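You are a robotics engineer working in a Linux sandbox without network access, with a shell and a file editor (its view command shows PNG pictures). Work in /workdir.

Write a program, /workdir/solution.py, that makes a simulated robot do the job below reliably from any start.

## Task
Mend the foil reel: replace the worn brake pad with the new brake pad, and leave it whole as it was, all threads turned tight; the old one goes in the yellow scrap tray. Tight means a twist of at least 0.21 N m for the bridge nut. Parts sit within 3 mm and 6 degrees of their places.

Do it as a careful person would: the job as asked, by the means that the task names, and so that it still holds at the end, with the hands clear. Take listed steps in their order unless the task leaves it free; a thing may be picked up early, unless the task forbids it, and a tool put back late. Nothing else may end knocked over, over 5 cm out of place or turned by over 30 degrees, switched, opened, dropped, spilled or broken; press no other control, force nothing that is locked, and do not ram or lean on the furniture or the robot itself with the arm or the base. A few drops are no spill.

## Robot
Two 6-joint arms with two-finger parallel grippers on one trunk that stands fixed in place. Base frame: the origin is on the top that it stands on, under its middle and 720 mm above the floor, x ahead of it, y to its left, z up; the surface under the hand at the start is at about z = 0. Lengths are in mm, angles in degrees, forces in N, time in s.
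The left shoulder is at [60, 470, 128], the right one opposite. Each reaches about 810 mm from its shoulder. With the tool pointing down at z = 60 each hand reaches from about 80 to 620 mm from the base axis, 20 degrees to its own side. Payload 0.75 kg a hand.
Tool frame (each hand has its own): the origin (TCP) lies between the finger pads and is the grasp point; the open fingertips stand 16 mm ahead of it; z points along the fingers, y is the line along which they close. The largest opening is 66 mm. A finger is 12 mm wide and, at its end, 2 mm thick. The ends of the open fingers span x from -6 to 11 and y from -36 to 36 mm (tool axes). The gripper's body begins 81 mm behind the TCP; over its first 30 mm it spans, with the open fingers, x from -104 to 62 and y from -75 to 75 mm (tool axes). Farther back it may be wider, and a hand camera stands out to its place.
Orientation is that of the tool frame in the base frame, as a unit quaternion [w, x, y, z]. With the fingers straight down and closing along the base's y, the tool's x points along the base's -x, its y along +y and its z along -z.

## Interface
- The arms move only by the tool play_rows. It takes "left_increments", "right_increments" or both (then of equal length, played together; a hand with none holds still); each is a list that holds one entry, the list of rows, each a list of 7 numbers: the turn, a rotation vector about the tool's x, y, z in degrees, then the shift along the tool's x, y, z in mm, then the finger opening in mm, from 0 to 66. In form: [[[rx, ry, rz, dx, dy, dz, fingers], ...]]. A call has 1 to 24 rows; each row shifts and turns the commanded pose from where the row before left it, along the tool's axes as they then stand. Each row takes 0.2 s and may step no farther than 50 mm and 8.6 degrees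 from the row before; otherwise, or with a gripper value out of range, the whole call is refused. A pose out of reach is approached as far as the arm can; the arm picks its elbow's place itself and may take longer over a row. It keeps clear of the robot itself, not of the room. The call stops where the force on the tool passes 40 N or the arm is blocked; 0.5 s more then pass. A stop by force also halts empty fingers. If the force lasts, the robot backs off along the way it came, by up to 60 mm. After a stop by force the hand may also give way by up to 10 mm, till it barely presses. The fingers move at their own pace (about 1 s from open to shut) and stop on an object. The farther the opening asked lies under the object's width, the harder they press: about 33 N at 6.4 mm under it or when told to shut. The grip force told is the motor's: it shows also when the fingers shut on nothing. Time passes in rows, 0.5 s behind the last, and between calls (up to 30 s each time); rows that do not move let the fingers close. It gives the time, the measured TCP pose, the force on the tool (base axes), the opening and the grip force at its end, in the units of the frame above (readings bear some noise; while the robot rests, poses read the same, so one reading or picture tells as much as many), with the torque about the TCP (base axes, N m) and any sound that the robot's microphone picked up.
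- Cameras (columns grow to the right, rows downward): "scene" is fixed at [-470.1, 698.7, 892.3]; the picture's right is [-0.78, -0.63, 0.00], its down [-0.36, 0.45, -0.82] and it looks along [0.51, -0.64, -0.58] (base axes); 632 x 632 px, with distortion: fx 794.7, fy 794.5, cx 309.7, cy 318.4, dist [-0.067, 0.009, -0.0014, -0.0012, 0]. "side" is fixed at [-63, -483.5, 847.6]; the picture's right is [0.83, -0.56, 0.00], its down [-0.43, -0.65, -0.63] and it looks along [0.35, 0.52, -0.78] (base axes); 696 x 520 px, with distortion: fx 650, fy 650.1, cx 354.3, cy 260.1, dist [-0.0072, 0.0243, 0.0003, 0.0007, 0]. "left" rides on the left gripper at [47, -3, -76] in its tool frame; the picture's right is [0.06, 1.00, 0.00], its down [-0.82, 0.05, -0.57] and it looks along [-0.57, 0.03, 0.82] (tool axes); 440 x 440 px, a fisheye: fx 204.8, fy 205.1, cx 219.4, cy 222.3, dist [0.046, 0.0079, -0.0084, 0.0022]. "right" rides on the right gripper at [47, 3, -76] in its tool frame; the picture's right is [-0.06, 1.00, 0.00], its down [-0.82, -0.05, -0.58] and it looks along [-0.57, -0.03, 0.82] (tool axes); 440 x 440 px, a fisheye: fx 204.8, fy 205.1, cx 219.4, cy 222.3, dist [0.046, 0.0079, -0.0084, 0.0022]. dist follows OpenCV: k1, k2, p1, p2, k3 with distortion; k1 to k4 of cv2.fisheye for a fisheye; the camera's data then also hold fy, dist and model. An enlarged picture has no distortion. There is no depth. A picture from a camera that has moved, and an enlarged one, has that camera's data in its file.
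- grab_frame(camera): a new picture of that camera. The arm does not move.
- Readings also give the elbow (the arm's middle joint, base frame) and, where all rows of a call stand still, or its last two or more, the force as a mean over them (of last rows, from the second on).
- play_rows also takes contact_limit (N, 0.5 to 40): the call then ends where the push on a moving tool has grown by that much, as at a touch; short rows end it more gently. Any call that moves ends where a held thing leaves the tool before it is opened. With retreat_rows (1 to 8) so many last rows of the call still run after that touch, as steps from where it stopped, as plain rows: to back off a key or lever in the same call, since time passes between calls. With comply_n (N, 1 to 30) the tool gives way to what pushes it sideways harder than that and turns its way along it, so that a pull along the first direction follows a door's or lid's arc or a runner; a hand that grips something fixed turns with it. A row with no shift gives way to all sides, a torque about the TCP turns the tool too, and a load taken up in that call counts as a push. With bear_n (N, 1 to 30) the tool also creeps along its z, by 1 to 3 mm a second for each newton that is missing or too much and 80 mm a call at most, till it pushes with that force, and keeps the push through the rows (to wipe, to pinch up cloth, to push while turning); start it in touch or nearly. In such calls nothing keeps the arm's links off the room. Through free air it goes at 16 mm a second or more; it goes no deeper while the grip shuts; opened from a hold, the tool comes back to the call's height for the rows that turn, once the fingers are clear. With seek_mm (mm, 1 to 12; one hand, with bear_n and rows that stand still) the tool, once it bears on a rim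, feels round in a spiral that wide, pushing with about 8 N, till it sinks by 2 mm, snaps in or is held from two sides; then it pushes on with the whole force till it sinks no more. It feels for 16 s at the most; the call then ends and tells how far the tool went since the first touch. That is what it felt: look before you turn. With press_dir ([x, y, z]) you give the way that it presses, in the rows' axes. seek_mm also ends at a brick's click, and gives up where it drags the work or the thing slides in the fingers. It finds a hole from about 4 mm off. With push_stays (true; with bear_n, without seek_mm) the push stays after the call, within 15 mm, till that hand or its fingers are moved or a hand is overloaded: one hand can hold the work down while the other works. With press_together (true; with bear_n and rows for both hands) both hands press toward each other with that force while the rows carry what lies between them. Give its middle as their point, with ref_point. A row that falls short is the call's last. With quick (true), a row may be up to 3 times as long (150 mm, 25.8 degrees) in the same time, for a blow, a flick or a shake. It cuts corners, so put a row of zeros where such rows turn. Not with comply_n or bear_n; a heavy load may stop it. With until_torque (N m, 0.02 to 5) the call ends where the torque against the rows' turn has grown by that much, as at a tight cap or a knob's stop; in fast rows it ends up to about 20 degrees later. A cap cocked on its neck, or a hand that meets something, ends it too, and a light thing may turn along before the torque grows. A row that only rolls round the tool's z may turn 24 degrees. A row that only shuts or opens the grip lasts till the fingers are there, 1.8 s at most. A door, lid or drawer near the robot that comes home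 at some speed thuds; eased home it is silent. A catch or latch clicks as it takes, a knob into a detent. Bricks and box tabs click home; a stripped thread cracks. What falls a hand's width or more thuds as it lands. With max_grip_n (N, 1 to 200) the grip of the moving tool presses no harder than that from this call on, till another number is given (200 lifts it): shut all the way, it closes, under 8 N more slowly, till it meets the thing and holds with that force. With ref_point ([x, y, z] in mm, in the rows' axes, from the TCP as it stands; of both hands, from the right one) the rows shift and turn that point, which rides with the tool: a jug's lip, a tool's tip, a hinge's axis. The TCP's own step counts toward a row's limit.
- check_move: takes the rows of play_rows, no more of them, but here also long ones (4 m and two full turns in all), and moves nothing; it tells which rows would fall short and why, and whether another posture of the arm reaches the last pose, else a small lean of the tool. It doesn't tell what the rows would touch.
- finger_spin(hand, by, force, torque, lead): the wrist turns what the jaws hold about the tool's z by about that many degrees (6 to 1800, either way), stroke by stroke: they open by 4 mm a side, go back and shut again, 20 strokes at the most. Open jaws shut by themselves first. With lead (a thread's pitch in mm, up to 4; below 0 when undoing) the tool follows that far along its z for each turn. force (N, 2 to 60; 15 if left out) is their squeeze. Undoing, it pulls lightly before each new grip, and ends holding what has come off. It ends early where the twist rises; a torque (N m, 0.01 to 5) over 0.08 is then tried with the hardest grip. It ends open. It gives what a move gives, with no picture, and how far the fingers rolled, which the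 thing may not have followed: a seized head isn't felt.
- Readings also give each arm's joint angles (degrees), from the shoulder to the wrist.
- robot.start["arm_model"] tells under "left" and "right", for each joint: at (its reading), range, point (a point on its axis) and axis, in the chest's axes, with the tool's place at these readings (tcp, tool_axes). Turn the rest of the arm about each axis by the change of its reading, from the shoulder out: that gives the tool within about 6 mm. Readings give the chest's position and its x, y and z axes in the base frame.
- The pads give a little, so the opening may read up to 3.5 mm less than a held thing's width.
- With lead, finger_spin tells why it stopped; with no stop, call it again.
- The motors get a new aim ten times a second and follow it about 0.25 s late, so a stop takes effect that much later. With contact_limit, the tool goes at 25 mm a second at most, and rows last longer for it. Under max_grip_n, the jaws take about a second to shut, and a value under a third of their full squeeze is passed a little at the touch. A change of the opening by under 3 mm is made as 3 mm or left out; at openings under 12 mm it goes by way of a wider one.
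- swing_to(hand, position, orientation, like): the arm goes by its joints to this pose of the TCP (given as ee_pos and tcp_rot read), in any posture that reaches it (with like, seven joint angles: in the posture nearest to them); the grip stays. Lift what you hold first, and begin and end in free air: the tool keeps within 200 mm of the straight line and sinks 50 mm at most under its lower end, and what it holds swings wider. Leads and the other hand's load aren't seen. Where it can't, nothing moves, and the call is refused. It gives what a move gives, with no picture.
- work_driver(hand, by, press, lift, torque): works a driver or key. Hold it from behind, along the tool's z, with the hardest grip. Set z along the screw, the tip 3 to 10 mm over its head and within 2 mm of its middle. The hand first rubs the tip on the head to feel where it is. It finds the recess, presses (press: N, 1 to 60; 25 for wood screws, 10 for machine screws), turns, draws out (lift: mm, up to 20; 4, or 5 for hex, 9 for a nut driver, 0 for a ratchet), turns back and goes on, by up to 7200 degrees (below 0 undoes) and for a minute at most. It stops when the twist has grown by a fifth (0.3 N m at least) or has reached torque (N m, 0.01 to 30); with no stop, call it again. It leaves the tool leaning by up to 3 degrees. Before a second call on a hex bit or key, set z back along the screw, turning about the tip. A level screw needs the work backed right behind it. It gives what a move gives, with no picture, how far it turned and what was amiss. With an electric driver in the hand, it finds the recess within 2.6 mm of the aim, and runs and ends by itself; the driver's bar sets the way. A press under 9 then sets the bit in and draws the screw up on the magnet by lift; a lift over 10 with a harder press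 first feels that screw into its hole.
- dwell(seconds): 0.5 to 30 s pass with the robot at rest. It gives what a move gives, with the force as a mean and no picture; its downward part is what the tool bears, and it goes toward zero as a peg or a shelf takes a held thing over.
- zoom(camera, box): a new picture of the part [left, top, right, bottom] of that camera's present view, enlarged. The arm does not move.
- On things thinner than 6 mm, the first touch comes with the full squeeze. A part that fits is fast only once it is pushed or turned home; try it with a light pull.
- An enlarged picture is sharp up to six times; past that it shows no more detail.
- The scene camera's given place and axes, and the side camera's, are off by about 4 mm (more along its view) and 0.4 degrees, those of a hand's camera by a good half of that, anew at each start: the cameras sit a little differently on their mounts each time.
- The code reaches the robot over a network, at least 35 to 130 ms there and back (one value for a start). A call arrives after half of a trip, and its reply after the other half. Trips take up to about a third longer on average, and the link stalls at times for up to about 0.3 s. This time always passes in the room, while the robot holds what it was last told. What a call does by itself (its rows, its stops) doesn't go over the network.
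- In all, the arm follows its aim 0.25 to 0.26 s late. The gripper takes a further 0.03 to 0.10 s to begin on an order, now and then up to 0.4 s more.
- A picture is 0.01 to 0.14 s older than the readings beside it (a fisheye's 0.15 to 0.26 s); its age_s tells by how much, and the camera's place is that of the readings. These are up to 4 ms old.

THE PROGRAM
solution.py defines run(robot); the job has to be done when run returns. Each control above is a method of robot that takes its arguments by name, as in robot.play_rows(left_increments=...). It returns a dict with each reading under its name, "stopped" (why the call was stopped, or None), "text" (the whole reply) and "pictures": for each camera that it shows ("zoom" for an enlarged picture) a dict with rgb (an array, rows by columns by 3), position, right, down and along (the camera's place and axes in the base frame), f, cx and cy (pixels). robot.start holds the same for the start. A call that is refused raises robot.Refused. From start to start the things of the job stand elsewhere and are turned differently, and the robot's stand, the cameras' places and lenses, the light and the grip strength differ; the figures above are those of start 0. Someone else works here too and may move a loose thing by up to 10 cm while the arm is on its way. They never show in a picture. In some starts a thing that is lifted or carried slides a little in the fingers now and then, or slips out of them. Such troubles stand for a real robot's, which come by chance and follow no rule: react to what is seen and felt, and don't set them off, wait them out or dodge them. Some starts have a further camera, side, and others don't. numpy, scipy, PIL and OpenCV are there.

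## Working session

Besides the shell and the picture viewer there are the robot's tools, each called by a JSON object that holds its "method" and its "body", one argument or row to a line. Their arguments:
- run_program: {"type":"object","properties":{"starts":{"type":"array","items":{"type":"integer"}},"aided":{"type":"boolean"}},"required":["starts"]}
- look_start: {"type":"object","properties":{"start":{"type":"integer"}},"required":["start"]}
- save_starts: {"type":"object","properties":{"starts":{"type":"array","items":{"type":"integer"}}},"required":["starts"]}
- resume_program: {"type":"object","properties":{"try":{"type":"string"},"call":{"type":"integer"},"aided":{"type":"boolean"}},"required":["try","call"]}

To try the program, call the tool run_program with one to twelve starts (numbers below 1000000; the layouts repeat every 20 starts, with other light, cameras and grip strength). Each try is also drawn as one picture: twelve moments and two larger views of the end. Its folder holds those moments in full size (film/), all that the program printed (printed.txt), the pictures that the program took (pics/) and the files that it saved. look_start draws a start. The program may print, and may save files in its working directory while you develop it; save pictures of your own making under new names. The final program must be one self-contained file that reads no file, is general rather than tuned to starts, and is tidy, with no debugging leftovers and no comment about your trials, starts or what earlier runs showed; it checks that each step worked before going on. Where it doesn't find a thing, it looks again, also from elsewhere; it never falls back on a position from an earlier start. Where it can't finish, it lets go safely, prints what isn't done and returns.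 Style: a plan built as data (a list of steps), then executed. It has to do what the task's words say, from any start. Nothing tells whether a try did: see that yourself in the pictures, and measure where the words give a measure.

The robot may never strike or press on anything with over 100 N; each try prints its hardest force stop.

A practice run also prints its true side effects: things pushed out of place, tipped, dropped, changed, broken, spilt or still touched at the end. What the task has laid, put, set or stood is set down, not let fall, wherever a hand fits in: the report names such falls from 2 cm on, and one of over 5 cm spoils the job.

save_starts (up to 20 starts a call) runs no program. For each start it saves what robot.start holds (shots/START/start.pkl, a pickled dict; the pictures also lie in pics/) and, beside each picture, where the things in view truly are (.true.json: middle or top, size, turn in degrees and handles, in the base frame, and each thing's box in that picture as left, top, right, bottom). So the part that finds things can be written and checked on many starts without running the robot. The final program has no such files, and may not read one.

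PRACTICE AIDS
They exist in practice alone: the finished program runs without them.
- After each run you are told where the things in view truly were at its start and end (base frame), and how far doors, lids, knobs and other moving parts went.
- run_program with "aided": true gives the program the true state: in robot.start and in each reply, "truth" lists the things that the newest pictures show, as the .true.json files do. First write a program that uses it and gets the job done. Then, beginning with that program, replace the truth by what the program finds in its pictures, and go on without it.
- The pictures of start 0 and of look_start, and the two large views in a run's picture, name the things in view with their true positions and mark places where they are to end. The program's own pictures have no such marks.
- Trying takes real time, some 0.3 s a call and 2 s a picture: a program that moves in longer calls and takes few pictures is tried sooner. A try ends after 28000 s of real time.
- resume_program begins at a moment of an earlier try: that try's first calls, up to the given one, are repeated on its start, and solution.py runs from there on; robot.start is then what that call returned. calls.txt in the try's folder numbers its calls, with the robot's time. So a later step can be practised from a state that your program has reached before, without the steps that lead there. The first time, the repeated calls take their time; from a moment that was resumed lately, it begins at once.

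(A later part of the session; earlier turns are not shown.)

```bash
cd /workdir; cat dev/src/f_job.py
```

```text
# ---------------------------------------------------------------- the work

BAR_PULL = 2.5  # N: the bar's weight and its drag on the studs
DRAW = (4, 8, 12, 16, 20, 38)  # the heights at which the bar is looked at on its way off the studs
TIGHT, TIGHT_ENOUGH = .35, .26  # N m: what is aimed at, and what will do if the fingers slip before


class Stroke:
    """A hand that turns a nut on its stud through an arc of stances. Angles count anticlockwise from the first."""

    def __init__(self, nut, stances):
        self.nut, self.first, self.arm, self.arc = nut, stances[0], stances[0].arm, 10 * (len(stances) - 1)
        self.hold, self.plumb = inv(self.first.tool) @ self.first.place, tilt_of(self.first.tool) > 179

    def tool(self, angle, rise=0):
        return upright(spun(self.first.place, angle), self.nut.pose[2, 3] + rise) @ inv(self.hold)

    @property
    def angle(self):
        rough = self.arm.sign * (self.arm.q[5] - self.first.hover[5])
        return rough + wrapped(yaw_of(inv(self.first.place) @ self.arm.pose @ self.hold) - rough)

    def swing(self, by, rise=0, press=0, pace=24, **options):
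        if self.plumb:
            return self.arm.roll(by, rise, pace, **options)
        shares = np.linspace(0, 1, int(abs(by) / 6.5) + 2)[1:]
        goals = [self.tool(self.angle + share * by, share * rise - press) for share in shares]
        return self.arm.move(*goals, free=self.arm.grip > self.nut.width, **options)

    def grip_at(self, angle, run_up=0):
        """Take the nut anew; gives the joints' friction as felt in a run-up with open fingers."""
        self.arm.set_grip(self.nut.open)
        self.swing(angle - run_up - self.angle)
        self.arm.settle(self.tool(self.angle), 1.2, 3)
        if run_up:
            self.swing(run_up)
        friction = self.arm.torque_about(self.nut.pose[:3, 3])
        self.arm.clamp(self.nut)
        return friction

    def turn(self, by, press=0, **options):
        """Turn the gripped nut and follow it along its thread; tells whether nothing held it up."""
        def height_after(angle):
            return np.clip(self.nut.pose[2, 3] + angle * THREAD_PITCH / 360, NUT_HOME, NUT_LOOSE)
        start = self.angle
        if press:
            self.arm.move(raised(self.arm.pose, -press), free=False)
        whole = self.swing(by, height_after(by) - self.nut.pose[2, 3], press, **options)
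        self.nut.seat[2, 3] = self.nut.pose[2, 3] = height_after(self.angle - start)
        log('turn', by, whole, self.angle - start, self.nut.pose[2, 3], gap(self.arm.pose, self.tool(self.angle)), self.arm.opening, self.arm.torque_about(self.nut.pose[:3, 3]), self.arm.reply[self.arm.side + '_force'], truly(self.nut))  #D
        return whole

    def comes_off(self):
        """Pull lightly at the nut; it is loose if it follows."""
        start = self.arm.pose
        self.arm.move(raised(start, 10), step=3, free=False)
        log('pull', 10, self.arm.pose[2, 3] - start[2, 3])  #D
        if self.arm.pose[2, 3] > start[2, 3] + 3.2:
            return True
        self.arm.move(start, step=3, free=False)
        return False

    def undo(self):
        for _ in range(4500 // self.arc):
            self.grip_at(0)
            self.turn(self.arc)
            if self.nut.pose[2, 3] >= NUT_LOOSE and self.comes_off():
                return
        raise Trouble(f'the {self.nut.name} does not come off')

    def comes_tight(self):
        """Go on in small steps with a fresh grip, till the twist is up or the fingers begin to slip."""
        friction, twists = self.grip_at(min(self.arc - 12, self.arc / 2 + 25), -10), []
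        while len(twists) < 12:
            self.turn(-4)
            twists.append(self.arm.torque_about(self.nut.pose[:3, 3]) - friction)
            if twists[-1] > TIGHT or TIGHT_ENOUGH < max(twists[:-2], default=0) == max(twists):
                print(f'the {self.nut.name} is tight at {max(twists):.2f} N m')
                return True
        return False

    def do_up(self):
        for _ in range(4500 // self.arc):
            self.grip_at(self.arc)
            height = self.nut.pose[2, 3]
            press = 2.5 if height > NUT_LOOSE - 2.5 else 0
            pace = 7 if height < NUT_HOME + .5 + self.arc * THREAD_PITCH / 360 else 24
            if not self.turn(-self.arc, press, pace=pace, until_torque=.12) and self.comes_tight():
                return
        self.nut.seat[2, 3] = NUT_LOOSE
        raise Trouble(f'the {self.nut.name} does not catch its thread')


class Job:
    """Each step goes by what is known of the things, so that it can be taken up again after a trouble."""

    def __init__(self, robot):
        self.robot, self.arms = robot, [Arm(robot, side) for side in ('left', 'right')]
        self.bench = Bench(self.arms)
        self.cameras = {name: None for name in robot.start['pictures'] if name not in MOUNTS}
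        self.stance = None  # the one under which a hand is at work

    # -- getting about

    def go(self, arm, q):
        for mover, goal in [(other, other.home) for other in self.arms if other is not arm and other.away] + [(arm, q)]:
            mover.run_joints(self.bench.way(mover, goal))

    def hover(self, stance):
        self.stance = None
        self.bench.tried = stance.tool
        self.go(stance.arm, stance.hover)
        self.stance = stance

    def rise(self):
        """Straight up from the work."""
        arm, top = self.stance.arm, self.stance.tool[2, 3] + self.stance.lift
        if arm.pose[2, 3] < top:
            arm.move(raised(arm.pose, top - arm.pose[2, 3]), step=8, free=arm.load is None)

    def look_from(self, arm, p, yaw):
        """A view from above the point p, or from as near to it as the hand gets."""
        obstacles, hand = self.bench.obstacles(arm), hand_bulk(arm.grip, arm.load)
        for point in np.linspace(p, arm.pose_at(arm.home)[:3, 3], 16):
            q = arm.joints_for(downward(point, yaw), None, 1)
            if q is not None and obstacles.room(hand, arm.pose_at(q)) > 8:
                self.stance = None
                self.go(arm, q)
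                break
        return arm.look()

    # -- finding

    def fixed_views(self):
        views = [View(self.robot.grab_frame(camera=name)['pictures'][name]) for name in self.cameras]
        for view, pose in zip(views, self.cameras.values()):
            if pose is not None:
                view.pose, view.doubt = pose, PLACED_CAMERA
        return views

    def spotted(self, thing, views, low, high, mistakes=()):
        """How well a thing fits these views between two corners, and its pose. A dropped one may be toppled."""
        views, spots = [self.bench.blind(view, thing) for view in views], self.bench.spots(thing, low, high, mistakes)
        best = search(views, thing, spots)
        log('search', thing.name, len(views), best[0], None if best[1] is None else untwist(best[1]), truly(thing))  #D
        for form in thing.forms if thing.dropped and best[0] < .68 else ():
            quality, pose = search(views, form, spots)
            log('  toppled', quality, None if pose is None else thing.middle(pose), None if pose is None else pose[:3, 2] * 10)  #D
            best = max(best, (quality - .06, pose), key=first)
        keep(thing, views)  #D
        return best

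    def close_look(self, point, height, yaw=0):
        arm = self.arms[int(point[1] < 0)]
        return arm, self.look_from(arm, apply(frame((*point, height), (0, 0, yaw)), (20, 0, 0)), yaw)

    def borne_out(self, thing, xy, within=25):
        """Whether a look from close by shows a thing near xy; in doubt, look from other sides."""
        for yaw in (0, -50, 50):
            _, view = self.close_look(xy, 105 + thing.half.max(), yaw)
            quality, pose = self.spotted(thing, [view], xy - within, xy + within)
            if quality > .55:
                self.bench.found(thing, pose)
            if not .38 < quality <= .55:
                break
        return quality > .55

    def on_its_tip(self, arm, part, certainty):
        """Look for a part along its spindle or stud, and note whether it is on its seat or caught above it.
        A nut that is upside down slides over its thread, down to the bar."""
        seat, view = self.bench.seat(part), self.bench.blind(self.sight_reel(arm), part)
        loose_nut = isinstance(part, Nut) and part.seat[2, 3] >= NUT_LOOSE
        heights = [*np.arange(0, part.mouth - seat[2, 3] + 3, 7), *([NUT_HOME - NUT_LOOSE] if loose_nut else [])]
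        fits = [Fit(view, part.shape, raised(seat, z), spread(.8, .8, 3, 2, 2, .3)) for z in heights]
        fit = max(fits, key=lambda fit: fit.support * (fit.count > 25) + .1 * (fit is fits[0]))
        note(view, fit, 'tip', part.name, gap(fit.pose, seat), truly(part))  #D
        sunk = fit.pose[2, 3] < seat[2, 3] - (3 if loose_nut else 4)
        if fit.support < certainty or (sunk and not loose_nut):
            part.where, part.dropped = None, True
        elif sunk:
            print(f'the {part.name} is upside down')
            part.pose, part.where = part.overturned(upright(seat, NUT_HOME)), 'astray'
        elif np.linalg.norm(gap(fit.pose, seat)[:3]) > 6.5:
            part.pose, part.where = fit.pose, 'astray'
        else:
            part.pose, part.where = seat, 'reel'
        return part.where is not None

    def check_seat(self, arm, part):
        self.on_its_tip(arm, part, .45)
        if part.where != 'reel':
            raise Trouble(f'the {part.name} is not on its seat')

    def locate(self, thing, views):
        """Find a thing in these views, or else in new ones from one lookout after another."""
        bench, mistakes, hand_views = self.bench, [], []
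        fields = [((0, -460), (760 if thing is bench.leaflet else 600, 460))]
        if thing.pose is not None:
            fields.insert(0, (thing.pose[:2, 3] - 130, thing.pose[:2, 3] + 130))
        if thing.dropped and bench.reel.distance(thing.pose[:2, 3]) < 10:
            arm, _ = self.close_look(bench.seat(thing)[:2, 3], 190)
            if self.on_its_tip(arm, thing, .55):
                return
        if thing.dropped and self.borne_out(thing, thing.middle(thing.pose), 50):
            return
        for lookout in [None, *itertools.product(LOOKOUTS, self.arms)]:
            if lookout:
                (x, y, yaw), arm = lookout
                hand_views.append(self.look_from(arm, (x, arm.sign * y, 230), arm.sign * yaw))
                views = hand_views[-3:] + self.fixed_views()
            for field in fields:
                quality, pose = self.spotted(thing, views, *field, mistakes)
                if thing in (bench.reel, bench.leaflet):
                    if quality > .47:
                        return bench.found(thing, pose)
                elif quality > .3:
                    if self.borne_out(thing, thing.middle(pose)):
                        return
                    mistakes.append(thing.middle(pose))
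        raise Impasse(f'the {thing.name} is nowhere to be seen')

    def survey(self):
        bench, reel = self.bench, self.bench.reel
        for arm in self.arms:
            if arm.away:
                arm.run_joints(arm.swing([arm.q, arm.drawn_up(arm.q, 8), arm.drawn_up(arm.home, 20), arm.home]))
            if not arm.find_mount():
                print(f'the {arm.side} fingers do not show well; their camera is taken to sit as usual')
        views = self.fixed_views()
        self.locate(reel, views)
        for name, view in zip(self.cameras, views):
            fit = Fit(view, reel.shape, reel.pose, view.doubt_at(reel.pose), WIDE)
            if fit.support > .5:
                self.cameras[name] = reel.pose @ inv(fit.pose) @ view.pose
        for part in bench.parts.values():
            if part.name != 'new pad':
                part.pose, part.where = bench.seat(part), 'reel'
        views = []
        for arm in self.arms:
            for x, y, z, yaw in REEL_LOOKOUTS:
                view = self.look_from(arm, reel.pose[:3, 3] + [x, arm.sign * y, z], arm.sign * yaw)
                if not arm.learn(view, reel.shape, reel.pose):
                    raise Trouble(f'the {arm.side} hand does not see the reel')
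                views.append(view)
        self.rest()
        views += self.fixed_views()
        for thing in (bench.leaflet, bench.tray, bench.parts['new pad']):
            self.locate(thing, views)

    def sight_reel(self, arm):
        """Learn from the reel where the hand is, and see how its load sits."""
        view, reel = arm.look(), self.bench.reel
        if not arm.learn(self.bench.blind(view, reel, arm), self.bench.stand, reel.pose):
            raise Trouble(f'the {arm.side} hand does not see the reel')
        if arm.load:
            arm.see_load(view)
        return view

    def sight(self, arm, thing):
        """See from close by where a loose thing lies; gives how far that is from where it was thought to be."""
        view, guess = self.bench.blind(arm.look(), thing, arm), thing.pose
        floor = self.bench.floor(thing, thing.middle(guess)[None])[0]
        if thing.where != 'astray':
            guess = upright(guess, floor)
        elif thing.toppled and guess[2, 3] < 60:
            guess = raised(guess, floor + thing.lying(tilt_of(guess))[2, 3] - guess[2, 3])
        A = np.kron(np.eye(2), guess[:3, :3].T)
        doubt = A @ spread(8, 8, 2.5, 1, 1, 6 if len(thing.yaws) > 1 or thing.toppled else .1) @ A.T
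        shifts = [(0, 0, 0), *(ring(0, 0, 8, 0, 6) if thing.toppled else ())]
        fit = max((Fit(view, thing.looks(), shifted(guess, shift), doubt, WIDE) for shift in shifts),
                  key=lambda fit: fit.support * min(1, fit.count / 20))
        note(view, fit, 'sight', thing.name, gap(fit.pose, thing.pose), untwist(fit.pose), truly(thing))  #D
        if fit.support < (.55 if thing.toppled else .4):
            thing.where, thing.dropped = None, thing.where == 'astray'
            raise Trouble(f'the {thing.name} is not where it was')
        moved_by, thing.pose = np.linalg.norm(gap(fit.pose, thing.pose)[:3]), fit.pose
        return moved_by

    # -- taking and putting

    def take(self, part, where):
        bench = self.bench
        stance = bench.fetching(part, where)
        if not stance and part.toppled and part.reversible:
            part.pose = part.overturned(part.pose)
            stance = bench.fetching(part, where)
        if not stance:
            raise Impasse(f'there is no way to bring the {part.name} to the {where}')
        arm, hold = stance.arm, inv(stance.tool) @ part.pose
        log('take', part.name, arm.side, stance.cost, stance.spin, yaw_of(stance.tool), 180 - tilt_of(stance.tool), stance.hover)  #D
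        arm.set_grip(part.open)
        self.hover(stance)
        for height in (stance.lift, part.width / 2 + 15 if part.toppled else part.height - part.grip + 10):
            if height < stance.lift:
                arm.move(raised(part.pose, height) @ inv(hold))
            if part.where == 'reel':
                self.sight_reel(arm)
            elif self.sight(arm, part) > 15:
                return self.rise()
        arm.settle(raised(part.pose, height) @ inv(hold), 1, 3)
        arm.move(part.pose @ inv(hold), step=5)
        arm.settle(part.pose @ inv(hold), .9, 3)
        log('at', gap(arm.pose, part.pose @ inv(hold)))  #D
        if part.where != 'reel':
            part.where, part.dropped = None, True  # if the fingers miss it, it is to be looked for anew
        arm.clamp(part)
        self.lift_off(arm, part, inv(stance.tool) @ stance.place)

    def lift_off(self, arm, part, hold):
        on_studs = isinstance(part, Bar) and part.where == 'reel'
        arm.load, part.where, part.hold, part.dropped = part, 'hand', hold, False
        if on_studs:
            self.draw_off(arm, part)
        self.rise()
        arm.see_load(arm.look())

    def draw_off(self, arm, bar):
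        """Lead the bar up its studs bit by bit. If it binds and tips in the fingers, put it back."""
        start, trail = arm.pose, arm.trail
        arm.brace(BAR_PULL)
        for height in DRAW:
            arm.move(raised(start, height), step=3, free=False)
            arm.see_load(arm.look())
            low, high = np.sort(apply(arm.pose @ bar.hold, mirrored([(0, STUD_Y, 0)]))[:, 2])
            log('draw', height, low, high, gap(arm.pose, start), gap(arm.pose @ bar.hold, bar.pose), arm.reply[arm.side + '_force'], truly(bar))  #D
            if low < min(high - 7, STUD_TOP + 2):
                arm.trail = trail
                arm.move(start, step=3, free=False)
                self.let_go(arm, bar, 'reel', bar.pose)
                raise Trouble('the bridge bar binds on its studs')
            lag = start[2, 3] + height - arm.pose[2, 3]
            arm.brace(np.clip(.5 * (lag + .5), -.5, 1.5))

    def let_go(self, arm, part, where, pose):
        arm.load, was_toppled = None, part.toppled
        part.pose, part.where = pose, where
        arm.set_grip(part.open)
        self.rise()
        if was_toppled:
            part.where, part.dropped = None, True  # it may tip either way, and is to be looked for anew
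        elif where == 'reel':
            self.check_seat(arm, part)
        else:
            self.sight(arm, part)

    def sinks(self, arm, part, place, within):
        """Lower the held part to place; tells whether it came that near to it."""
        for push in (3, 8):
            arm.move(raised(place, -push) @ inv(part.hold), step=4, free=False)
            log('sink', place[2, 3], push, gap(arm.pose @ part.hold, place), arm.reply[arm.side + '_force'])  #D
            if (arm.pose @ part.hold)[2, 3] < place[2, 3] + within:
                return True
        return False

    def enters(self, arm, part, mouth):
        """Lower the held part onto the tip at mouth, stirring it if it catches; tells whether it went on."""
        aim = mouth
        for depth, stir in ((6.5, 0), (6.5, 3), (10, 4.5)):
            low = raised(aim, -depth) @ inv(part.hold)
            arm.move(*[shifted(low, shift) for shift in ring(0, 0, stir, 0, 8) if stir], low, step=2, free=False)
            x, y, z = gap(arm.pose @ part.hold, mouth)[:3]
            log('enter', depth, stir, gap(arm.pose @ part.hold, mouth), arm.reply[arm.side + '_force'], truly(part))  #D
            if z < -3.3:
                if not isinstance(part, Bar):
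                    return True
                self.sight_reel(arm)
                return abs(gap(arm.pose @ part.hold, mouth)[3]) < 2.5  # an end that is caught tips it in the fingers
            if z > -1.2:
                aim = shifted(aim, (-x, -y, 0))  # a leaning hand skids as it presses
        return False

    def slide_on(self, arm, part, place):
        """Find the tip that the part goes onto, and lead the part down to its seat."""
        mouth, seat = raised(place, part.mouth - place[2, 3]), place[2, 3]
        self.sight_reel(arm)
        for nudge in NUDGES:
            arm.move(shifted(mouth, (*nudge, 5)) @ inv(part.hold), step=8)
            self.sight_reel(arm)
            arm.settle(shifted(mouth, (*nudge, 4)) @ inv(part.hold), .45, 14)
            log('mouth', nudge, gap(arm.pose @ part.hold, mouth), truly(part))  #D
            if self.enters(arm, part, shifted(mouth, (*nudge, 0))):
                break
        else:
            raise Trouble(f'the {part.name} does not go on')
        for z in [*np.arange(part.mouth - 22, seat + 8, -20), seat]:
            if not self.sinks(arm, part, raised(place, z - seat), 2.8 if isinstance(part, Nut) else 3.5):
                raise Trouble(f'the {part.name} sticks')

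    def put(self, part, where):
        bench, arm = self.bench, next(arm for arm in self.arms if arm.load is part)
        where, stance = bench.setting(arm, part, where)
        place = stance.tool @ part.hold
        log('put', part.name, where, arm.side, stance.cost, stance.spin, untwist(stance.place), yaw_of(stance.tool), stance.hover)  #D
        self.hover(stance)
        if where == 'reel':
            self.slide_on(arm, part, place)
        else:
            if where == 'tray' and self.sight(arm, bench.tray) > 6:
                return
            arm.see_load(arm.look())
            arm.move(raised(place, 18) @ inv(part.hold))
            arm.settle(raised(place, 18) @ inv(part.hold), 1.2, 2)
            if not self.sinks(arm, part, place, 5):
                raise Trouble(f'something is under the {part.name}')
            arm.ease()
        self.let_go(arm, part, where, stance.place)

    def at_nut(self, nut, end):
        """Bring a hand round a nut on its stud, at the first or the last stance of its stroke."""
        stances = self.bench.sweep(nut)
        stroke, arm = Stroke(nut, stances), stances[0].arm
        log('sweep', nut.name, arm.side, stroke.arc, 180 - tilt_of(stances[0].tool), stances[0].hover, stances[-1].hover)  #D
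        arm.set_grip(nut.open)
        self.hover(stances[end])
        self.check_seat(arm, nut)
        arm.move(stroke.tool(stroke.angle, 16))
        arm.settle(stroke.tool(stroke.angle, 16), 1, 3)
        arm.move(stroke.tool(stroke.angle), step=5)
        return stroke

    # -- steps

    def bring(self, name, where):
        part = self.bench.parts[name]
        for _ in range(12):
            for thing in (part, self.bench.tray):
                if thing.where is None:
                    self.locate(thing, self.fixed_views() + [arm.look() for arm in self.arms])
            if part.where == where:
                return
            goal = 'table' if part.toppled else where
            if part.where == 'hand':
                self.put(part, goal)
            elif part.where == 'reel' and isinstance(part, Nut):
                stroke = self.at_nut(part, 0)
                stroke.undo()
                self.lift_off(stroke.arm, part, stroke.hold)
            else:
                self.take(part, goal)
        raise Trouble(f'the {name} does not get there')

    def take_off(self, name):
        """If a small part falls where it can't be seen or reached, it may lie there till the reel is bare."""
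        try:
            self.bring(name, 'table')
        except Impasse as impasse:
            if not self.bench.parts[name].dropped:
                raise
            print(f'{impasse}; it has to wait')

    def tighten(self, name):
        self.bring(name, 'reel')
        nut = self.bench.parts[name]
        stroke = self.at_nut(nut, -1)
        stroke.do_up()
        stroke.arm.set_grip(nut.open)
        self.rise()
        self.check_seat(stroke.arm, nut)
        if nut.pose[2, 3] > NUT_HOME + 3:
            self.bring(name, 'table')
            raise Trouble(f'the {name} jammed before it was down on the bar')

    def rest(self):
        self.stance = None
        for arm in self.arms:
            if arm.away:
                arm.run_joints(self.bench.way(arm, arm.home))

    # -- troubles

    def recover(self):
        """Note what has left a hand, and get the hand at work clear."""
        for arm in self.arms:
            if arm.load:
                arm.read(self.robot.dwell(seconds=1))
            if arm.load and not arm.holds(arm.load):
                arm.load.pose, arm.load.dropped = upright(arm.pose @ arm.load.hold, 0), True
                arm.load.where = arm.load = self.bench.tried = None
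        if self.bench.tried is not None:
            self.bench.failed.append(self.bench.tried)
        if self.stance:
            arm = self.stance.arm
            if not arm.load:
                arm.set_grip(min(FULL_OPEN, max(self.stance.opening, arm.grip)))
            self.rise()
        self.stance = self.bench.tried = None

    def unload(self):
        """Lower what a hand still holds till it touches something, and let go."""
        for arm in self.arms:
            if arm.load:
                with contextlib.suppress(Trouble):
                    height = (arm.pose @ arm.load.hold)[2, 3]
                    arm.move(raised(arm.pose, -height), step=4, free=False, contact_limit=20)
                arm.load.where = arm.load = self.stance = None
                arm.set_grip(FULL_OPEN)
                arm.move(raised(arm.pose, 50), step=8)

    def give_up(self):
        """Set down what a hand still holds, on a free spot if it can, and get both hands clear."""
        steps = [('bring', arm.load.name, 'table') for arm in self.arms if arm.load]
        for step in steps + [('unload',), ('rest',)]:
            carry_out(self, step, 3)


NUDGES = [(0, 0), (0, 0), (0, 0), (1.2, 0), (-1.2, 0), (0, 1.2), (0, -1.2)]
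REEL_LOOKOUTS = [(10, 130, 205, 0), (10, 90, 185, -40), (10, 80, 170, 20)]  # from the reel, toward the hand's side
LOOKOUTS = [(230, 200, -60), (330, 260, 0), (200, 250, 90), (300, 120, 150), (380, 330, -100)]

PLAN = [
    ('survey',),
    ('take_off', 'left nut'),
    ('take_off', 'right nut'),
    ('bring', 'bridge bar', 'table'),
    ('take_off', 'spring'),
    ('bring', 'flange', 'table'),
    ('bring', 'foil roll', 'table'),
    ('bring', 'hub', 'table'),
    ('bring', 'worn pad', 'tray'),
    ('bring', 'left nut', 'table'),
    ('bring', 'right nut', 'table'),
    ('bring', 'spring', 'table'),
    ('bring', 'new pad', 'reel'),
    ('bring', 'hub', 'reel'),
    ('bring', 'foil roll', 'reel'),
    ('bring', 'flange', 'reel'),
    ('bring', 'spring', 'reel'),
    ('bring', 'bridge bar', 'reel'),
    ('bring', 'left nut', 'reel'),
    ('tighten', 'left nut'),
    ('bring', 'right nut', 'reel'),
    ('tighten', 'right nut'),
    ('rest',),
]


def carry_out(job, step, patience=8):
    """Try a step till it works; tells whether it did. An impasse uses up more patience than other troubles."""
    job.bench.failed.clear()
    troubles = 0
    while troubles < patience:
        try:
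            if troubles:
                job.recover()
            getattr(job, step[0])(*step[1:])
            return True
        except (Trouble, job.robot.Refused) as trouble:
            print(f'{" ".join(step)}: {trouble}')
            troubles += 4 if isinstance(trouble, Impasse) else 1
    return False


def run(robot):
    job = Job(robot)
    for i, step in enumerate(PLAN):
        if not carry_out(job, step):
            job.give_up()
            print('Not done:', '; '.join(' '.join(step) for step in PLAN[i:]))
            return
    print('The reel is mended.')
```

```bash
cd /workdir; cat dev/src/d_arm.py
```

```text
# ---------------------------------------------------------------- an arm that learns its own errors

class Chain:
    """Kinematics of one arm by its joint readings."""

    def __init__(self, model, chest):
        self.used = [i for i, axis in enumerate(model['axis']) if np.linalg.norm(axis) > .5]
        self.q0 = np.array(model['at'])[self.used]
        self.limits = np.array(model['range'])[self.used]
        self.axes = unit(np.array(model['axis'])[self.used]) @ chest[:3, :3].T
        self.points = apply(chest, np.array(model['point'])[self.used])
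        self.tool = chest @ frame(model['tcp'], rotvec(np.array(model['tool_axes']).T))
        self.shoulder, elbow, wrist = self.points[[1, 2, 4]]
        self.wrist = apply(inv(self.tool), wrist)
        self.span = np.linalg.norm(elbow - self.shoulder) + np.linalg.norm(wrist - elbow)

    def forward(self, q):
        """The tool's pose, its Jacobian and a point on each joint's axis."""
        T, M, axes, points = np.eye(4), np.eye(4), np.empty((6, 3)), np.empty((6, 3))
        for j, (axis, point) in enumerate(zip(self.axes, self.points)):
            axes[j], points[j] = T[:3, :3] @ axis, T[:3, :3] @ point + T[:3, 3]
            M[:3, :3] = rot(axis * (q[j] - self.q0[j]))
            M[:3, 3] = point - M[:3, :3] @ point
            T = T @ M
        T = T @ self.tool
        return T, np.vstack([np.radians(np.cross(axes, T[:3, 3] - points)).T, axes.T]), points

    def inverse(self, goal, q):
        """Joint angles near q that give the pose, or None."""
        for _ in range(25):
            T, J, _ = self.forward(q)
            miss = gap(goal, T)
            if np.abs(miss).max() < .005:
                return q
            d = np.linalg.solve(J.T @ J + 1e-4 * np.eye(6), J.T @ miss)
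            q = q + d * min(1, 25 / np.abs(d).max())
        return None


class Arm:
    """Poses are true ones. The errors of the readings are learnt from pictures of the reel:
    an offset for each joint, a misplaced foot, and a rest at the tool that fades as the arm moves on."""

    SLACK = np.array([.27, .62, .35, .05, .08, .4])   # how far a joint's aim must lead before the joint follows
    GIVE = np.array([1.33, .22, .25, 5.5, 1.55, 5.5])   # how far each joint yields to a N m
    TRIFLE = np.array([.07, .08, .15, 0, 0, .2])      # joint errors not worth turning back for
    SPARE = np.array([1, 3, 14, 5, 3, 5])             # what a plan leaves free before each joint's limit
    WAIST_STOP = 76.                                  # farther in, the arm meets the robot's body
    WRIST_STOP = 10.                                  # straighter, the wrist may flip over
    REST = spread(.6, .6, .6, .2, .2, .2)

    def __init__(self, robot, side):
        self.robot, self.side, self.sign = robot, side, 1 if side == 'left' else -1
        start = robot.start
        chest = frame(start['chest position'], rotvec(np.array(start['chest axes']).T))
        self.chain = Chain(start['arm_model'][side], chest)
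        self.low, self.high = self.chain.limits[:, 0] + [3, 3, 12, 3, 3, 3], self.chain.limits[:, 1] - 3
        self.high[0], self.low[4] = self.WAIST_STOP, self.WRIST_STOP
        self.mount = MOUNTS[side]
        self.errors = np.zeros(18)
        self.doubt = spread(1.5, 1, 1.5, 3.5, 3.5, 3.5, 8, 8, 3, 1, .5, 1, .6, .6, .6, .2, .2, .2)
        self.grip, self.load, self.q = FULL_OPEN, None, None
        self.read(start)
        self.aim, self.trail = self.q.copy(), np.zeros(6)
        self.home = self.joints_for(downward((240, self.sign * 390, 220), -30 * self.sign))

    # -- where the arm is

    def read(self, reply):
        self.reply = reply
        w, x, y, z = reply[self.side + '_tcp_rot']
        told = frame(reply[self.side + '_ee_pos'], Rotation.from_quat([x, y, z, w]).as_rotvec(degrees=True))
        self.opening = reply[self.side + '_opening']
        self.take_place(told, np.array(reply[self.side + '_joint angles'])[self.chain.used])

    def take_place(self, told, near):
        q = self.chain.inverse(told, near)
        q = near if q is None else q
        if self.q is not None:
            way = gap(told, self.chain.forward(self.q)[0])
            keep = np.exp(-np.linalg.norm(way[:3]) / 150 - np.linalg.norm(way[3:]) / 60)
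            fade = np.r_[np.ones(12), np.full(6, keep)]
            self.errors, self.doubt = self.errors * fade, self.doubt * np.outer(fade, fade)
            self.doubt[12:, 12:] += (1 - keep ** 2) * self.REST
        self.q = q

    def pose_at(self, q):
        return twist(self.errors[6:12]) @ self.chain.forward(q + self.errors[:6])[0] @ twist(self.errors[12:])

    @property
    def pose(self):
        return self.pose_at(self.q)

    @property
    def away(self):
        return np.abs(self.q - self.home).max() > 5

    def waist_for(self, goal):
        """The first joint's angle for a pose, and the wrist's distance from the shoulder."""
        out = apply(inv(twist(self.errors[6:12])) @ goal, self.chain.wrist) - self.chain.shoulder
        return np.degrees(np.arctan2(-self.sign * out[1], out[0])) - self.errors[0], np.linalg.norm(out)

    def may_reach(self, goal):
        waist, distance = self.waist_for(goal)
        return waist < self.WAIST_STOP and distance < self.chain.span - 4

    def joints_for(self, goal, near=None, spare=0):
        """The readings at which the tool truly stands at goal, or None if it can't."""
        waist = self.waist_for(goal)[0]
        seed = np.array([waist, 0, 80, 0, 100, waist + self.sign * yaw_of(goal)]) if near is None else near
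        on_chain = inv(twist(self.errors[6:12])) @ goal @ inv(twist(self.errors[12:]))
        q = self.chain.inverse(on_chain, seed + self.errors[:6])
        if q is None:
            return None
        q = wrapped(q - self.errors[:6]) if near is None else q - self.errors[:6]
        return q if self.leeway(q) > spare else None

    def leeway(self, q):
        """How far the joints are from their limits, in units of SPARE."""
        return (np.minimum(q - self.low, self.high - q) / self.SPARE).min()

    def forearm(self, q):
        elbow, wrist = apply(twist(self.errors[6:12]), self.chain.forward(q + self.errors[:6])[2][[2, 4]])
        return as_balls(np.linspace(elbow, wrist, 8), 38)

    def torque_about(self, point):
        """The torque on the tool about the vertical through point."""
        lever = (self.pose[:3, 3] - point) / 1000
        return self.reply[self.side + '_ft_torque'][2] + np.cross(lever, self.reply[self.side + '_force'])[2]

    # -- looking

    def look(self):
        time.sleep(.25)  # the picture is older than the readings
        view = View(self.robot.grab_frame(camera=self.side)['pictures'][self.side])
        self.take_place(view.pose @ inv(MOUNTS[self.side]), self.q)
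        view.pose = self.pose @ self.mount
        view.blinds = view.own_blinds = moved(finger_solids(round(self.opening)), inv(self.mount))
        A = self.sensitivity(view.pose)
        view.doubt = A @ self.doubt @ A.T
        return view

    def find_mount(self):
        """Find the camera's place on the hand from the fingers in its picture; tells whether they showed."""
        view = self.look()
        view.pose, view.blinds = MOUNTS[self.side], []
        to_tool = carry_over(view.pose)
        fit = Fit(view, finger_edges(self.opening), np.eye(4), to_tool @ spread(2.5, 2.5, 2.5, .2, .2, .2) @ to_tool.T,
                  ((16, 8), (8, 3), (3, .9)))
        log('mount', self.side, fit.support, untwist(fit.pose))  #D
        if fit.support > .5:
            self.mount = inv(fit.pose) @ view.pose
        return fit.support > .5

    def sensitivity(self, place):
        """How a thing that truly stands at place seems to move, in its own axes, with each error."""
        T, J, _ = self.chain.forward(self.q + self.errors[:6])
        about_tool = carry_over(frame(T[:3, 3])) @ J
        return -carry_over(inv(place)) @ np.hstack([about_tool, np.eye(6), carry_over(T)])

    def learn(self, view, shape, place):
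        """Fit a shape whose place is known, and learn from where it seems to be; tells whether it showed."""
        A = self.sensitivity(place)
        on_camera = carry_over(inv(place) @ view.pose)
        doubt = A @ self.doubt @ A.T + on_camera @ spread(.15, .15, .25, .05, .05, .05) @ on_camera.T
        if doubt[0, 0] + doubt[1, 1] > 6 ** 2:
            guesses = [shifted(place, (x, y, 0)) for x in (0, -20, 20) for y in (0, -20, 20)]
            fit = max((Fit(view, shape, guess, doubt, WIDE) for guess in guesses), key=lambda fit: fit.support)
        else:
            fit = Fit(view, shape, place, doubt, NEAR)
        note(view, fit, 'learn', self.side, untwist(inv(place) @ fit.pose))  #D
        if fit.support < .45 or fit.count < 30:
            return False
        gain = self.doubt @ A.T @ np.linalg.inv(doubt)
        self.errors = self.errors + gain @ untwist(inv(place) @ fit.pose)
        self.doubt = self.doubt - gain @ (doubt - np.linalg.inv(np.linalg.inv(doubt) + fit.knowledge)) @ gain.T
        view.pose, view.doubt = self.pose @ self.mount, PLACED_CAMERA
        return True

    def see_load(self, view):
        """Find anew how the held part sits between the fingers."""
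        part = self.load
        if not self.holds(part):
            raise Trouble(f'the {part.name} has left the fingers')
        view.blinds, A = view.own_blinds, carry_over(inv(part.hold) @ PADS)
        doubt = A @ spread(2, .6, 2, .5, 2.5, .5) @ A.T
        fit = Fit(view, part.looks(), self.pose @ part.hold, doubt, NEAR)
        slid = max((Fit(view, part.looks(), self.pose @ tipped(part.hold, angle), 9 * doubt, WIDE)
                    for angle in (0, -7, 7) if not angle or fit.support < .6), key=lambda fit: fit.support)
        fit = slid if slid.support > fit.support + .06 else fit
        note(view, fit, 'load', part.name, untwist(inv(part.hold) @ inv(self.pose) @ fit.pose), untwist(fit.pose), truly(part))  #D
        if fit.support > .4:
            part.hold = inv(self.pose) @ fit.pose

    # -- moving

    def rows_to(self, aims):
        rows, T = [], self.chain.forward(self.aim)[0]
        for aim in aims:
            for step in between(T, self.chain.forward(aim)[0], 45, 8):
                d = untwist(inv(T) @ step)
                rows.append([*map(float, d[3:]), *map(float, d[:3]), float(self.grip)])
                T = step
        return rows

    def play(self, rows, aim, free, **options):
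        """Play rows that end at the joint aim; tells whether they ran through or were ended by until_torque.
        In free air, learn by how much the joints trail their aim."""
        for i in range(0, len(rows), 24):
            self.read(self.robot.play_rows(**{self.side + '_increments': [rows[i:i + 24]]}, **options))
            stop = self.reply['stopped']
            if stop:
                self.aim = self.q
                if 'torque grew' in stop:
                    return False
                raise Trouble(f'the {self.side} arm was {stop.split(";")[0]}')
            if 'out of reach' in self.reply['text']:
                self.aim = self.q + self.trail
                raise Trouble(f'the {self.side} arm fell short')
        self.aim = aim
        if free:
            self.trail = np.clip(self.trail, aim - self.q - self.SLACK, aim - self.q + self.SLACK)
        return True

    def run_joints(self, path, free=True, **options):
        """Lead the joints through the angles in path, taking up their slack at each turning back."""
        aims, q = [], self.q
        slack = np.clip(self.aim - self.q - self.trail, -self.SLACK, self.SLACK)
        for goal in path:
            wanted = np.sign(goal - q) * self.SLACK
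            goes = (np.abs(goal - q) > self.TRIFLE) | (np.abs(wanted - slack) < .15)
            q, slack = np.where(goes, goal, q), np.where(goes, wanted, slack)
            aims.append(np.minimum(q + self.trail + slack, [self.WAIST_STOP + .35] + 5 * [180]))
        return self.play(self.rows_to(aims), aims[-1], free, **options)

    def move(self, *goals, step=12, **options):
        """Go along straight lines, by step in each row."""
        path, q, T = [], self.q, self.pose
        for goal in goals:
            for pose in between(T, goal, step, 7):
                q = self.joints_for(pose, q, -.6)
                if q is None:
                    raise Trouble(f'the {self.side} arm cannot reach {goal[:3, 3].round()}')
                path.append(q)
            T = goal
        return self.run_joints(path, **options)

    def swing(self, stations, step=30):
        """The joint angles, row by row, on straight lines in joint space through stations."""
        path = [stations[0]]
        for a, b in zip(stations, stations[1:]):
            speed = np.array([self.chain.forward(q)[1] @ (b - a) for q in (a, (a + b) / 2, b)])
            rows = np.linalg.norm(speed.reshape(3, 2, 3), axis=2) / [step, 7]
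            path += list(np.linspace(a, b, int(np.ceil(rows.max())) + 1)[1:])
        return path

    def drawn_up(self, q, lift, fold=0):
        """q with the shoulder lifted and the elbow folded, the tool leaning as before where it can."""
        return np.clip(q + [0, -lift, fold, 0, lift - fold, 0], self.low, self.high)

    def detours(self, goal):
        """Joint angles by way of which the arm might get to goal, the plainest first."""
        for lift in ((5, 0), (10, 0), (17, 0), (26, 0), (20, 25), (36, 0), (40, 40)):
            yield from (self.drawn_up(q, *lift) for q in (self.q, goal))
        yield self.drawn_up(self.home, 10)
        chance = np.random.default_rng(0)
        for _ in range(80):
            yield self.drawn_up(self.q + chance.random(6) * (goal - self.q), *chance.uniform((0, -20), (50, 45)))
            for q in (self.q, goal):
                yield self.drawn_up(q + chance.normal(0, (4, 0, 0, 5, 5, 15)), *chance.uniform((0, -5), (12, 12)))

    def settle(self, goal, tolerance, tries):
        """Nudge the tool till it rests at goal. What counts most is where its load then stands in plan."""
        hold, lever = (self.load.hold, self.load.half.max() + 10) if self.load else (np.eye(4), 40)
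        weights = np.array([1, 1, .25 if self.load else .5, .6, .6, np.radians(lever)])
        for attempt in range(tries + 1):
            miss = gap(goal @ hold, self.pose @ hold) * weights
            size = max(np.linalg.norm(miss[:3]), np.linalg.norm(miss[3:]))
            trace(self, attempt, miss / weights, size)  #D
            if size < tolerance + .03 * attempt or attempt == tries:
                return
            to_load = carry_over(frame(-self.pose[:3, :3] @ hold[:3, 3]))
            J = to_load @ self.chain.forward(self.q + self.errors[:6])[1] * weights[:, None]
            d = np.linalg.solve(J.T @ J + .05 * np.eye(6), J.T @ miss)
            taken_up = np.abs(np.sign(d) * self.SLACK - (self.aim - self.q - self.trail)) < .15
            J = J * ((np.abs(d) > self.TRIFLE) | taken_up)
            self.run_joints([self.q + .8 * np.linalg.solve(J.T @ J + .05 * np.eye(6), J.T @ miss)])

    def brace(self, weight):
        """Let the joints' aim lead by what they will yield to a weight (N), so that it does not pull the hand aside."""
        levers = np.degrees(self.chain.forward(self.q)[1][2]) / 1000
        self.trail = self.trail + self.GIVE * levers * weight

    def ease(self):
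        """Stop pressing on what the tool has met."""
        self.run_joints([self.q], free=False)

    def roll(self, angle, rise, pace, **options):
        """Turn the last joint alone, anticlockwise as seen from above, while the hand rises."""
        n = int(abs(angle) / pace) + 1
        goal = self.chain.forward(self.aim)[0] @ frame((0, 0, -rise), (0, 0, -angle))
        aim = self.chain.inverse(goal, self.aim + [0, 0, 0, 0, 0, self.sign * angle])
        row = [0, 0, float(-angle / n), 0, 0, float(-rise / n), float(self.grip)]
        return self.play([row] * n, aim, False, **options)

        if opening != self.grip:
            self.grip = opening
            self.play([[0, 0, 0, 0, 0, 0, float(opening)]], self.aim, False, max_grip_n=200)

    def holds(self, part):
        return self.grip < part.width and part.least_width - 4.5 < self.opening < part.width + 3

    def clamp(self, part):
        self.set_grip(part.least_width - (6.5 if part.least_width < 20 else 9))
        log('clamp', part.name, self.opening, self.reply[self.side + '_gripper_force'])  #D
        if not self.holds(part):
            raise Trouble(f'the fingers do not hold the {part.name}')
```

```bash
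cd /workdir; cat dev/src/e_plan.py
```

```text
# ---------------------------------------------------------------- what stands where, and the ways round it

OVER_REEL, OVER_TABLE, PLATE_TOP, TRAY_FLOOR = 150, 70, 7.5, 4
TO_THE_WALL = 390  # free depth of the bench behind the reel, which is bolted to it

FAILURE = 20  # what it adds to the cost of a stance that it has been tried in vain

# A place for a part, the tool's pose that has it there, and the joint angles when it is raised by lift.
Stance = collections.namedtuple('Stance', 'cost arm spin place tool opening lift hover')


class Bulk:
    """Shapes at their poses, each grown by its own margin."""

    def __init__(self, items):
        self.balls = np.vstack([placed(np.vstack(shape.balls), T) + [0, 0, 0, margin]
                                for shape, T, margin in items if shape.balls])
        self.planes = stacked([E - [0, 0, 0, margin] for shape, T, margin in items for E in moved(shape.solids, T)])

    def room(self, other, T):
        """The distance that is left to other, which stands at T."""
        return min(clearance(placed(other.balls, T), self.planes), clearance(placed(self.balls, inv(T)), other.planes))


def cheapest(stances):
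    """The first of stances that is good enough, else the cheapest, else None."""
    best = None
    for stance in stances:
        if best is None or stance.cost < best.cost - .7:
            best = stance
        if best.cost < 1.5:
            break
    return best


def hand_bulk(opening, load=None):
    return Bulk([(hand_shape(opening), np.eye(4), 0)] + ([(load.shape, load.hold, 0)] if load else []))


empty_hand = functools.lru_cache(None)(hand_bulk)


class Bench:
    """What is known of the things on the table, and how the arms can get at them."""

    def __init__(self, arms):
        self.arms, self.stand, self.parts = arms, stand_shape(), all_parts()
        self.reel, self.leaflet, self.tray = fixtures()
        self.tried, self.failed = None, []  # the last tool pose that was made for, and those that came to nothing

    def things(self, but=None):
        """All that stand at a known place."""
        return [thing for thing in (self.reel, self.leaflet, self.tray, *self.parts.values())
                if thing.where not in (None, 'hand') and thing is not but]

    def found(self, thing, pose):
        if isinstance(thing, Bar) and abs(wrapped(yaw_of(pose) - yaw_of(thing.pose))) > 90:
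            pose = spun(pose, 180)
        if thing.forms and thing.reversible and pose[:3, 2] @ thing.pose[:3, 2] < -.5:
            pose = thing.overturned(pose)
        in_tray = thing.dropped and self.tray.distance(pose[:2, 3]) <= 0 and tilt_of(pose) < 60
        thing.pose, thing.where = pose, 'tray' if in_tray else 'astray' if pose[2, 3] > 1 else 'table'

    def shapes(self, but=None):
        """Each thing's shape and pose, and the margin that the hands keep to it."""
        return [(self.stand, thing.pose, 2) if thing is self.reel else
                (thing.shape, thing.pose, 1 if thing.where == 'reel' else thing.margin) for thing in self.things(but)]

    def obstacles(self, arm, but=None, table=-3):
        room = Shape().drum(62, 0, 85).drum(45, 85, 450).drum(115, 0, 130, at=arm.chain.shoulder[:2])
        back = self.reel.pose[0, 3] + TO_THE_WALL if self.reel.where else 500
        other_hand = np.sort([-arm.sign * 260, -arm.sign * 600])
        room.solids += [box((-999, -999, -99), (999, 999, table)), box((back, -999, 0), (1999, 999, 999)),
                        box((0, other_hand[0], 180), (380, other_hand[1], 600))]
        return Bulk([(room, np.eye(4), 0)] + self.shapes(but))

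    def blind(self, view, but=None, arm=None):
        """Tell a view what hides things in it."""
        shapes = [(shape, T) for shape, T, _ in self.shapes(but)]
        if arm and arm.load and arm.load is not but:
            shapes.append((arm.load.shape, arm.pose @ arm.load.hold))
        view.blinds = view.own_blinds + [E for shape, T in shapes for E in moved(shape.solids, inv(view.pose) @ T)]
        return view

    # -- places

    def seat(self, part):
        return self.reel.pose @ part.seat

    def places(self, part, where):
        """Poses for a part on the reel, in the tray or on the table, each with a cost, the cheapest first.
        A toppled part is to get as near upright as can be."""
        if where == 'reel':
            return [(cant_cost(cant), self.seat(part) @ frame(turn=(0, cant, 0))) for cant in part.cants]
        if where == 'tray':
            return [(np.hypot(x, y) / 4, self.tray.pose @ frame((x, y, TRAY_FLOOR)))
                    for x, y in sorted(itertools.product((0, 9, -9), (0, 18, -18)), key=np.linalg.norm)]
        if part.toppled and part.pose[2, 3] < 60:
            return self.free_places(part, part.pose, [tilt for tilt in part.tilts if tilt < tilt_of(part.pose) - 30])
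        return self.free_places(part, part.pose)

    def free_places(self, part, near, tilts=()):
        """Poses on the table where there is room for a part, as it lies or at one of tilts."""
        grid = np.stack(np.meshgrid(np.arange(120., 401, 20), np.arange(-420., 421, 20)), -1).reshape(-1, 2)
        spots = []
        for yaw in part.resting_yaws:
            covered = grid[:, None] + np.linspace(-part.half, part.half, 7) @ rot((0, 0, yaw))[:2, :2].T
            spaces = [np.linalg.norm(covered - arm.chain.shoulder[:2], axis=2).min(1) - 150 for arm in self.arms]
            spaces += [np.linalg.norm(covered, axis=2).min(1) - 70]
            spaces += [thing.distance(covered).min(1) for thing in self.things(part)]
            space = np.min(spaces, 0) - part.radius
            cost = np.linalg.norm(grid - near[:2, 3], axis=1) / 40 + np.maximum(0, 70 - space) / 4
            spots += [(c, frame((*xy, 0), (0, 0, yaw))) for c, xy in zip(cost[space > 30], grid[space > 30])]
        spots.sort(key=first)
        if not part.toppled:
            return spots
        apart = []
        for cost, spot in spots:
            if len(apart) < 7 and all(np.linalg.norm(gap(spot, T)) > 55 for _, T in apart):
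                apart.append((cost, spot))
        lies = [(tilt / 2.5, part.lying(tilt)) for tilt in tilts] or [(0, part.lying(tilt_of(part.pose)))]
        return sorted(((cost + extra, spun(spot, yaw) @ lie) for extra, lie in lies
                       for cost, spot in apart for yaw in range(0, 360, 30)), key=first)

    def footings(self, thing):
        """The flat things that a part may come to lie on, with the heights of their tops."""
        flat = [(part, part.pose[2, 3] + part.height) for part in self.parts.values()
                if part.height <= 10 and part.where in ('table', 'tray') and part.radius > thing.radius]
        return [(under, z) for under, z in [(self.reel, PLATE_TOP), (self.tray, TRAY_FLOOR), *flat]
                if under.where and thing.loose]

    def floor(self, thing, xy):
        """The height at which a thing would lie at each of the points xy."""
        return np.max([np.zeros(len(xy))] + [z * (under.distance(xy) <= 0) for under, z in self.footings(thing)], 0)

    def spots(self, thing, low, high, mistakes=()):
        """The points between the corners low and high where a thing might lie."""
        xy = np.stack(np.meshgrid(*[np.arange(a, b + 1, thing.step) for a, b in zip(low, high)]), -1).reshape(-1, 2)
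        feet = [((0, 0), 50)] + [(arm.chain.shoulder[:2], 90) for arm in self.arms] + [(xy, 20) for xy in mistakes]
        for middle, radius in feet:
            xy = xy[np.linalg.norm(xy - middle, axis=1) > radius]
        for other in self.things(thing):
            if other.where != 'reel' and not (thing.dropped and other in dict(self.footings(thing))):
                xy = xy[other.distance(xy) > .5 * thing.radius]
        return np.c_[xy, self.floor(thing, xy)]

    def lift_at(self, part, place):
        by_the_reel = self.reel.distance(place[:2, 3]) < 25 + part.radius
        return max(25, (OVER_REEL if by_the_reel else OVER_TABLE) - place[2, 3])

    # -- stances

    def stances(self, arm, part, hold, place, obstacles, spins, give=0):
        """The turns of place at which the arm can come from above with that hold. give eats into the margins."""
        hand, lift, grasp = empty_hand(part.open), self.lift_at(part, place), inv(hold)
        if part.toppled:  # the fingers close level, so that it does not roll
            spins = [spin for spin in spins if abs(place[2, :3] @ rot((0, 0, spin)) @ grasp[:3, 1]) < .09]
        for spin in spins:
            tool = spun(place, spin) @ grasp
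            room = headroom(tool) - 11
            if room < -give or not (arm.may_reach(tool) and arm.may_reach(raised(tool, lift))):
                continue
            for height in np.arange(0, lift, 14):
                room = min(room, obstacles.room(hand, raised(tool, height)))
                if room < -give:
                    break
            q = None if room < -give else arm.joints_for(tool, None, .3)
            hover = None if q is None else arm.joints_for(raised(tool, lift), q, .3)
            if hover is None or clearance(arm.forearm(q), obstacles.planes) < 0:
                continue
            leeway = min(arm.leeway(q), arm.leeway(hover))
            cost = max(0, 6 - room) + 2 * max(0, 3 - leeway) + 20 * max(0, 1 - leeway)
            cost += max(0, 128 - tilt_of(tool)) / 2
            cost += FAILURE * sum(np.abs(gap(tool, T)).max() < 15 for T in self.failed)
            yield Stance(cost, arm, spin, spun(place, spin), tool, part.open, lift, hover)

    def putting(self, arm, part, hold, places, give=0):
        """A cheap stance for putting a part down at one of places, or None."""
        obstacles, landing, found = self.obstacles(arm, part), part.landing(hold), []
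        for cost, place in places:
            held = landing if place[2, 3] < 10 and not part.toppled else hold
            stance = cheapest(self.stances(arm, part, held, place, obstacles, part.spins, give))
            if stance:
                found.append(stance._replace(cost=stance.cost + cost))
                if stance.cost < 3 or len(found) == 8:
                    break
        return cheapest(found)

    def taking(self, part, start, places):
        """A cheap stance for taking a part at start with a hold that also serves at one of places, or None.
        It had best arrive there unturned."""
        best, obstacles = None, [self.obstacles(arm, part) for arm in self.arms]
        for lean, (arm, around) in itertools.product(part.leans_at(start), zip(self.arms, obstacles)):
            if best and lean.effort() + places[0][0] + 2 > best.cost:
                break
            hold, squared = part.hold_for(lean), part.hold_for(lean._replace(cant=0))  # the pads square it
            can_take = any(self.stances(arm, part, hold, start, around, part.spins))
            put = can_take and self.putting(arm, part, squared, places)
            if put:
                take = cheapest(self.stances(arm, part, hold, start, around, [put.spin, *part.spins]))
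                take = take._replace(cost=take.cost + put.cost + lean.effort(),
                                     place=spun(take.tool @ squared, -take.spin))
                best = take if best is None or take.cost < best.cost else best
        return best

    def relay(self, part, where, holder=None):
        """The spot on the table, if any, that a part can best be brought to on its way to where."""
        goals, tried, routes = self.places(part, where), [], [(np.inf, [])]
        for cost, spot in self.free_places(part, goals[0][1]):
            if all(np.abs(gap(spot, T)).max() > 55 for T in tried):
                via = [(0, spot)]
                there = self.putting(holder, part, part.hold, via) if holder else self.taking(part, part.pose, via)
                if there or not holder:
                    tried.append(spot)
                onward = there and self.taking(part, spot, goals)
                if onward:
                    routes.append((cost / 2 + there.cost + onward.cost, via))
                if len(tried) == 14 or (onward and onward.cost < 14):
                    break
        return min(routes, key=first)[1]

    def fetching(self, part, where):
        """The stance for taking a part on its way to where, or None."""
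        return (self.taking(part, part.pose, self.places(part, where))
                or self.taking(part, part.pose, self.relay(part, where)))

    def setting(self, arm, part, where):
        """Where a held part goes next on its way to where, and the stance for that."""
        spots = []
        if where != 'table' or part.toppled:
            stance = self.putting(arm, part, part.hold, self.places(part, where), 2)
            if stance and (part.toppled or stance.cost < 2 * FAILURE):
                return where, stance
            spots = self.relay(part, where, arm)
        elif isinstance(part, Bar):  # it needs a spot from which it gets back
            spots = self.relay(part, 'reel', arm)
        stance = self.putting(arm, part, part.hold, spots or self.free_places(part, part.pose), 2)
        if not stance:
            raise Trouble(f'there is no place for the {part.name}')
        return 'table', stance

    def sweep(self, nut):
        """The stances of the widest stroke that a hand can make round a nut on its stud, in anticlockwise order."""
        place, best = upright(self.seat(nut), NUT_HOME), (0, [])
        for lean, arm in itertools.product(nut.leans, self.arms):
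            pitch = abs(lean.pitch)
            if pitch > 40 or best[0] > (330 if pitch == 0 else 160) - 2 * pitch:
                break
            run, hold = [], nut.hold_for(lean)
            stances = list(self.stances(arm, nut, hold, place, self.obstacles(arm, nut), range(-180, 180, 10)))
            for stance in stances * 2:
                joined = run and stance.cost < 20 and 0 < arm.sign * (stance.hover[5] - run[-1].hover[5]) < 16
                run = run + [stance] if joined else [stance]
                merit = 10 * (len(run) - 1) - 2 * pitch - np.mean([stance.cost for stance in run])
                best = max(best, (merit, run), key=first)
        if len(best[1]) < 5:
            raise Trouble(f'no hand can turn the {nut.name}')
        return best[1]

    # -- ways

    def way(self, arm, goal):
        """Joint angles, row by row, that lead the arm and its load to goal clear of all things."""
        obstacles, hand = self.obstacles(arm, table=30), hand_bulk(max(arm.grip, round(arm.opening)), arm.load)

        def room(q):
            return min(obstacles.room(hand, arm.pose_at(q)), clearance(arm.forearm(q), obstacles.planes))

        ends = [(arm.pose_at(q), room(q) - 1.5) for q in (arm.q, goal)]

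        def needed(q):
            T = arm.pose_at(q)
            return min(14, *(at_end + np.linalg.norm(gap(T, end)[:3]) / 5 for end, at_end in ends))

        def clear(a, b):
            return all(room(q) > needed(q) for q in arm.swing([a, b], 15))

        if clear(arm.q, goal):
            return arm.swing([arm.q, goal])
        trees = [[arm.q]], [[goal]]  # the routes that are known to be clear from each end
        for via in filter(lambda via: room(via) > needed(via), arm.detours(goal)):
            out, back = links = [next((route for route in tree[:25] if clear(route[-1], via)), None) for tree in trees]
            if out and back:
                log('way', len(out), len(back), [len(t) for t in trees], [round(float(e[1]), 1) for e in ends])  #D
                return arm.swing(out + [via] + back[::-1])
            for tree, route in zip(trees, links):
                if route:
                    tree.append(route + [via])
        raise Trouble(f'the {arm.side} arm has no free way')
```

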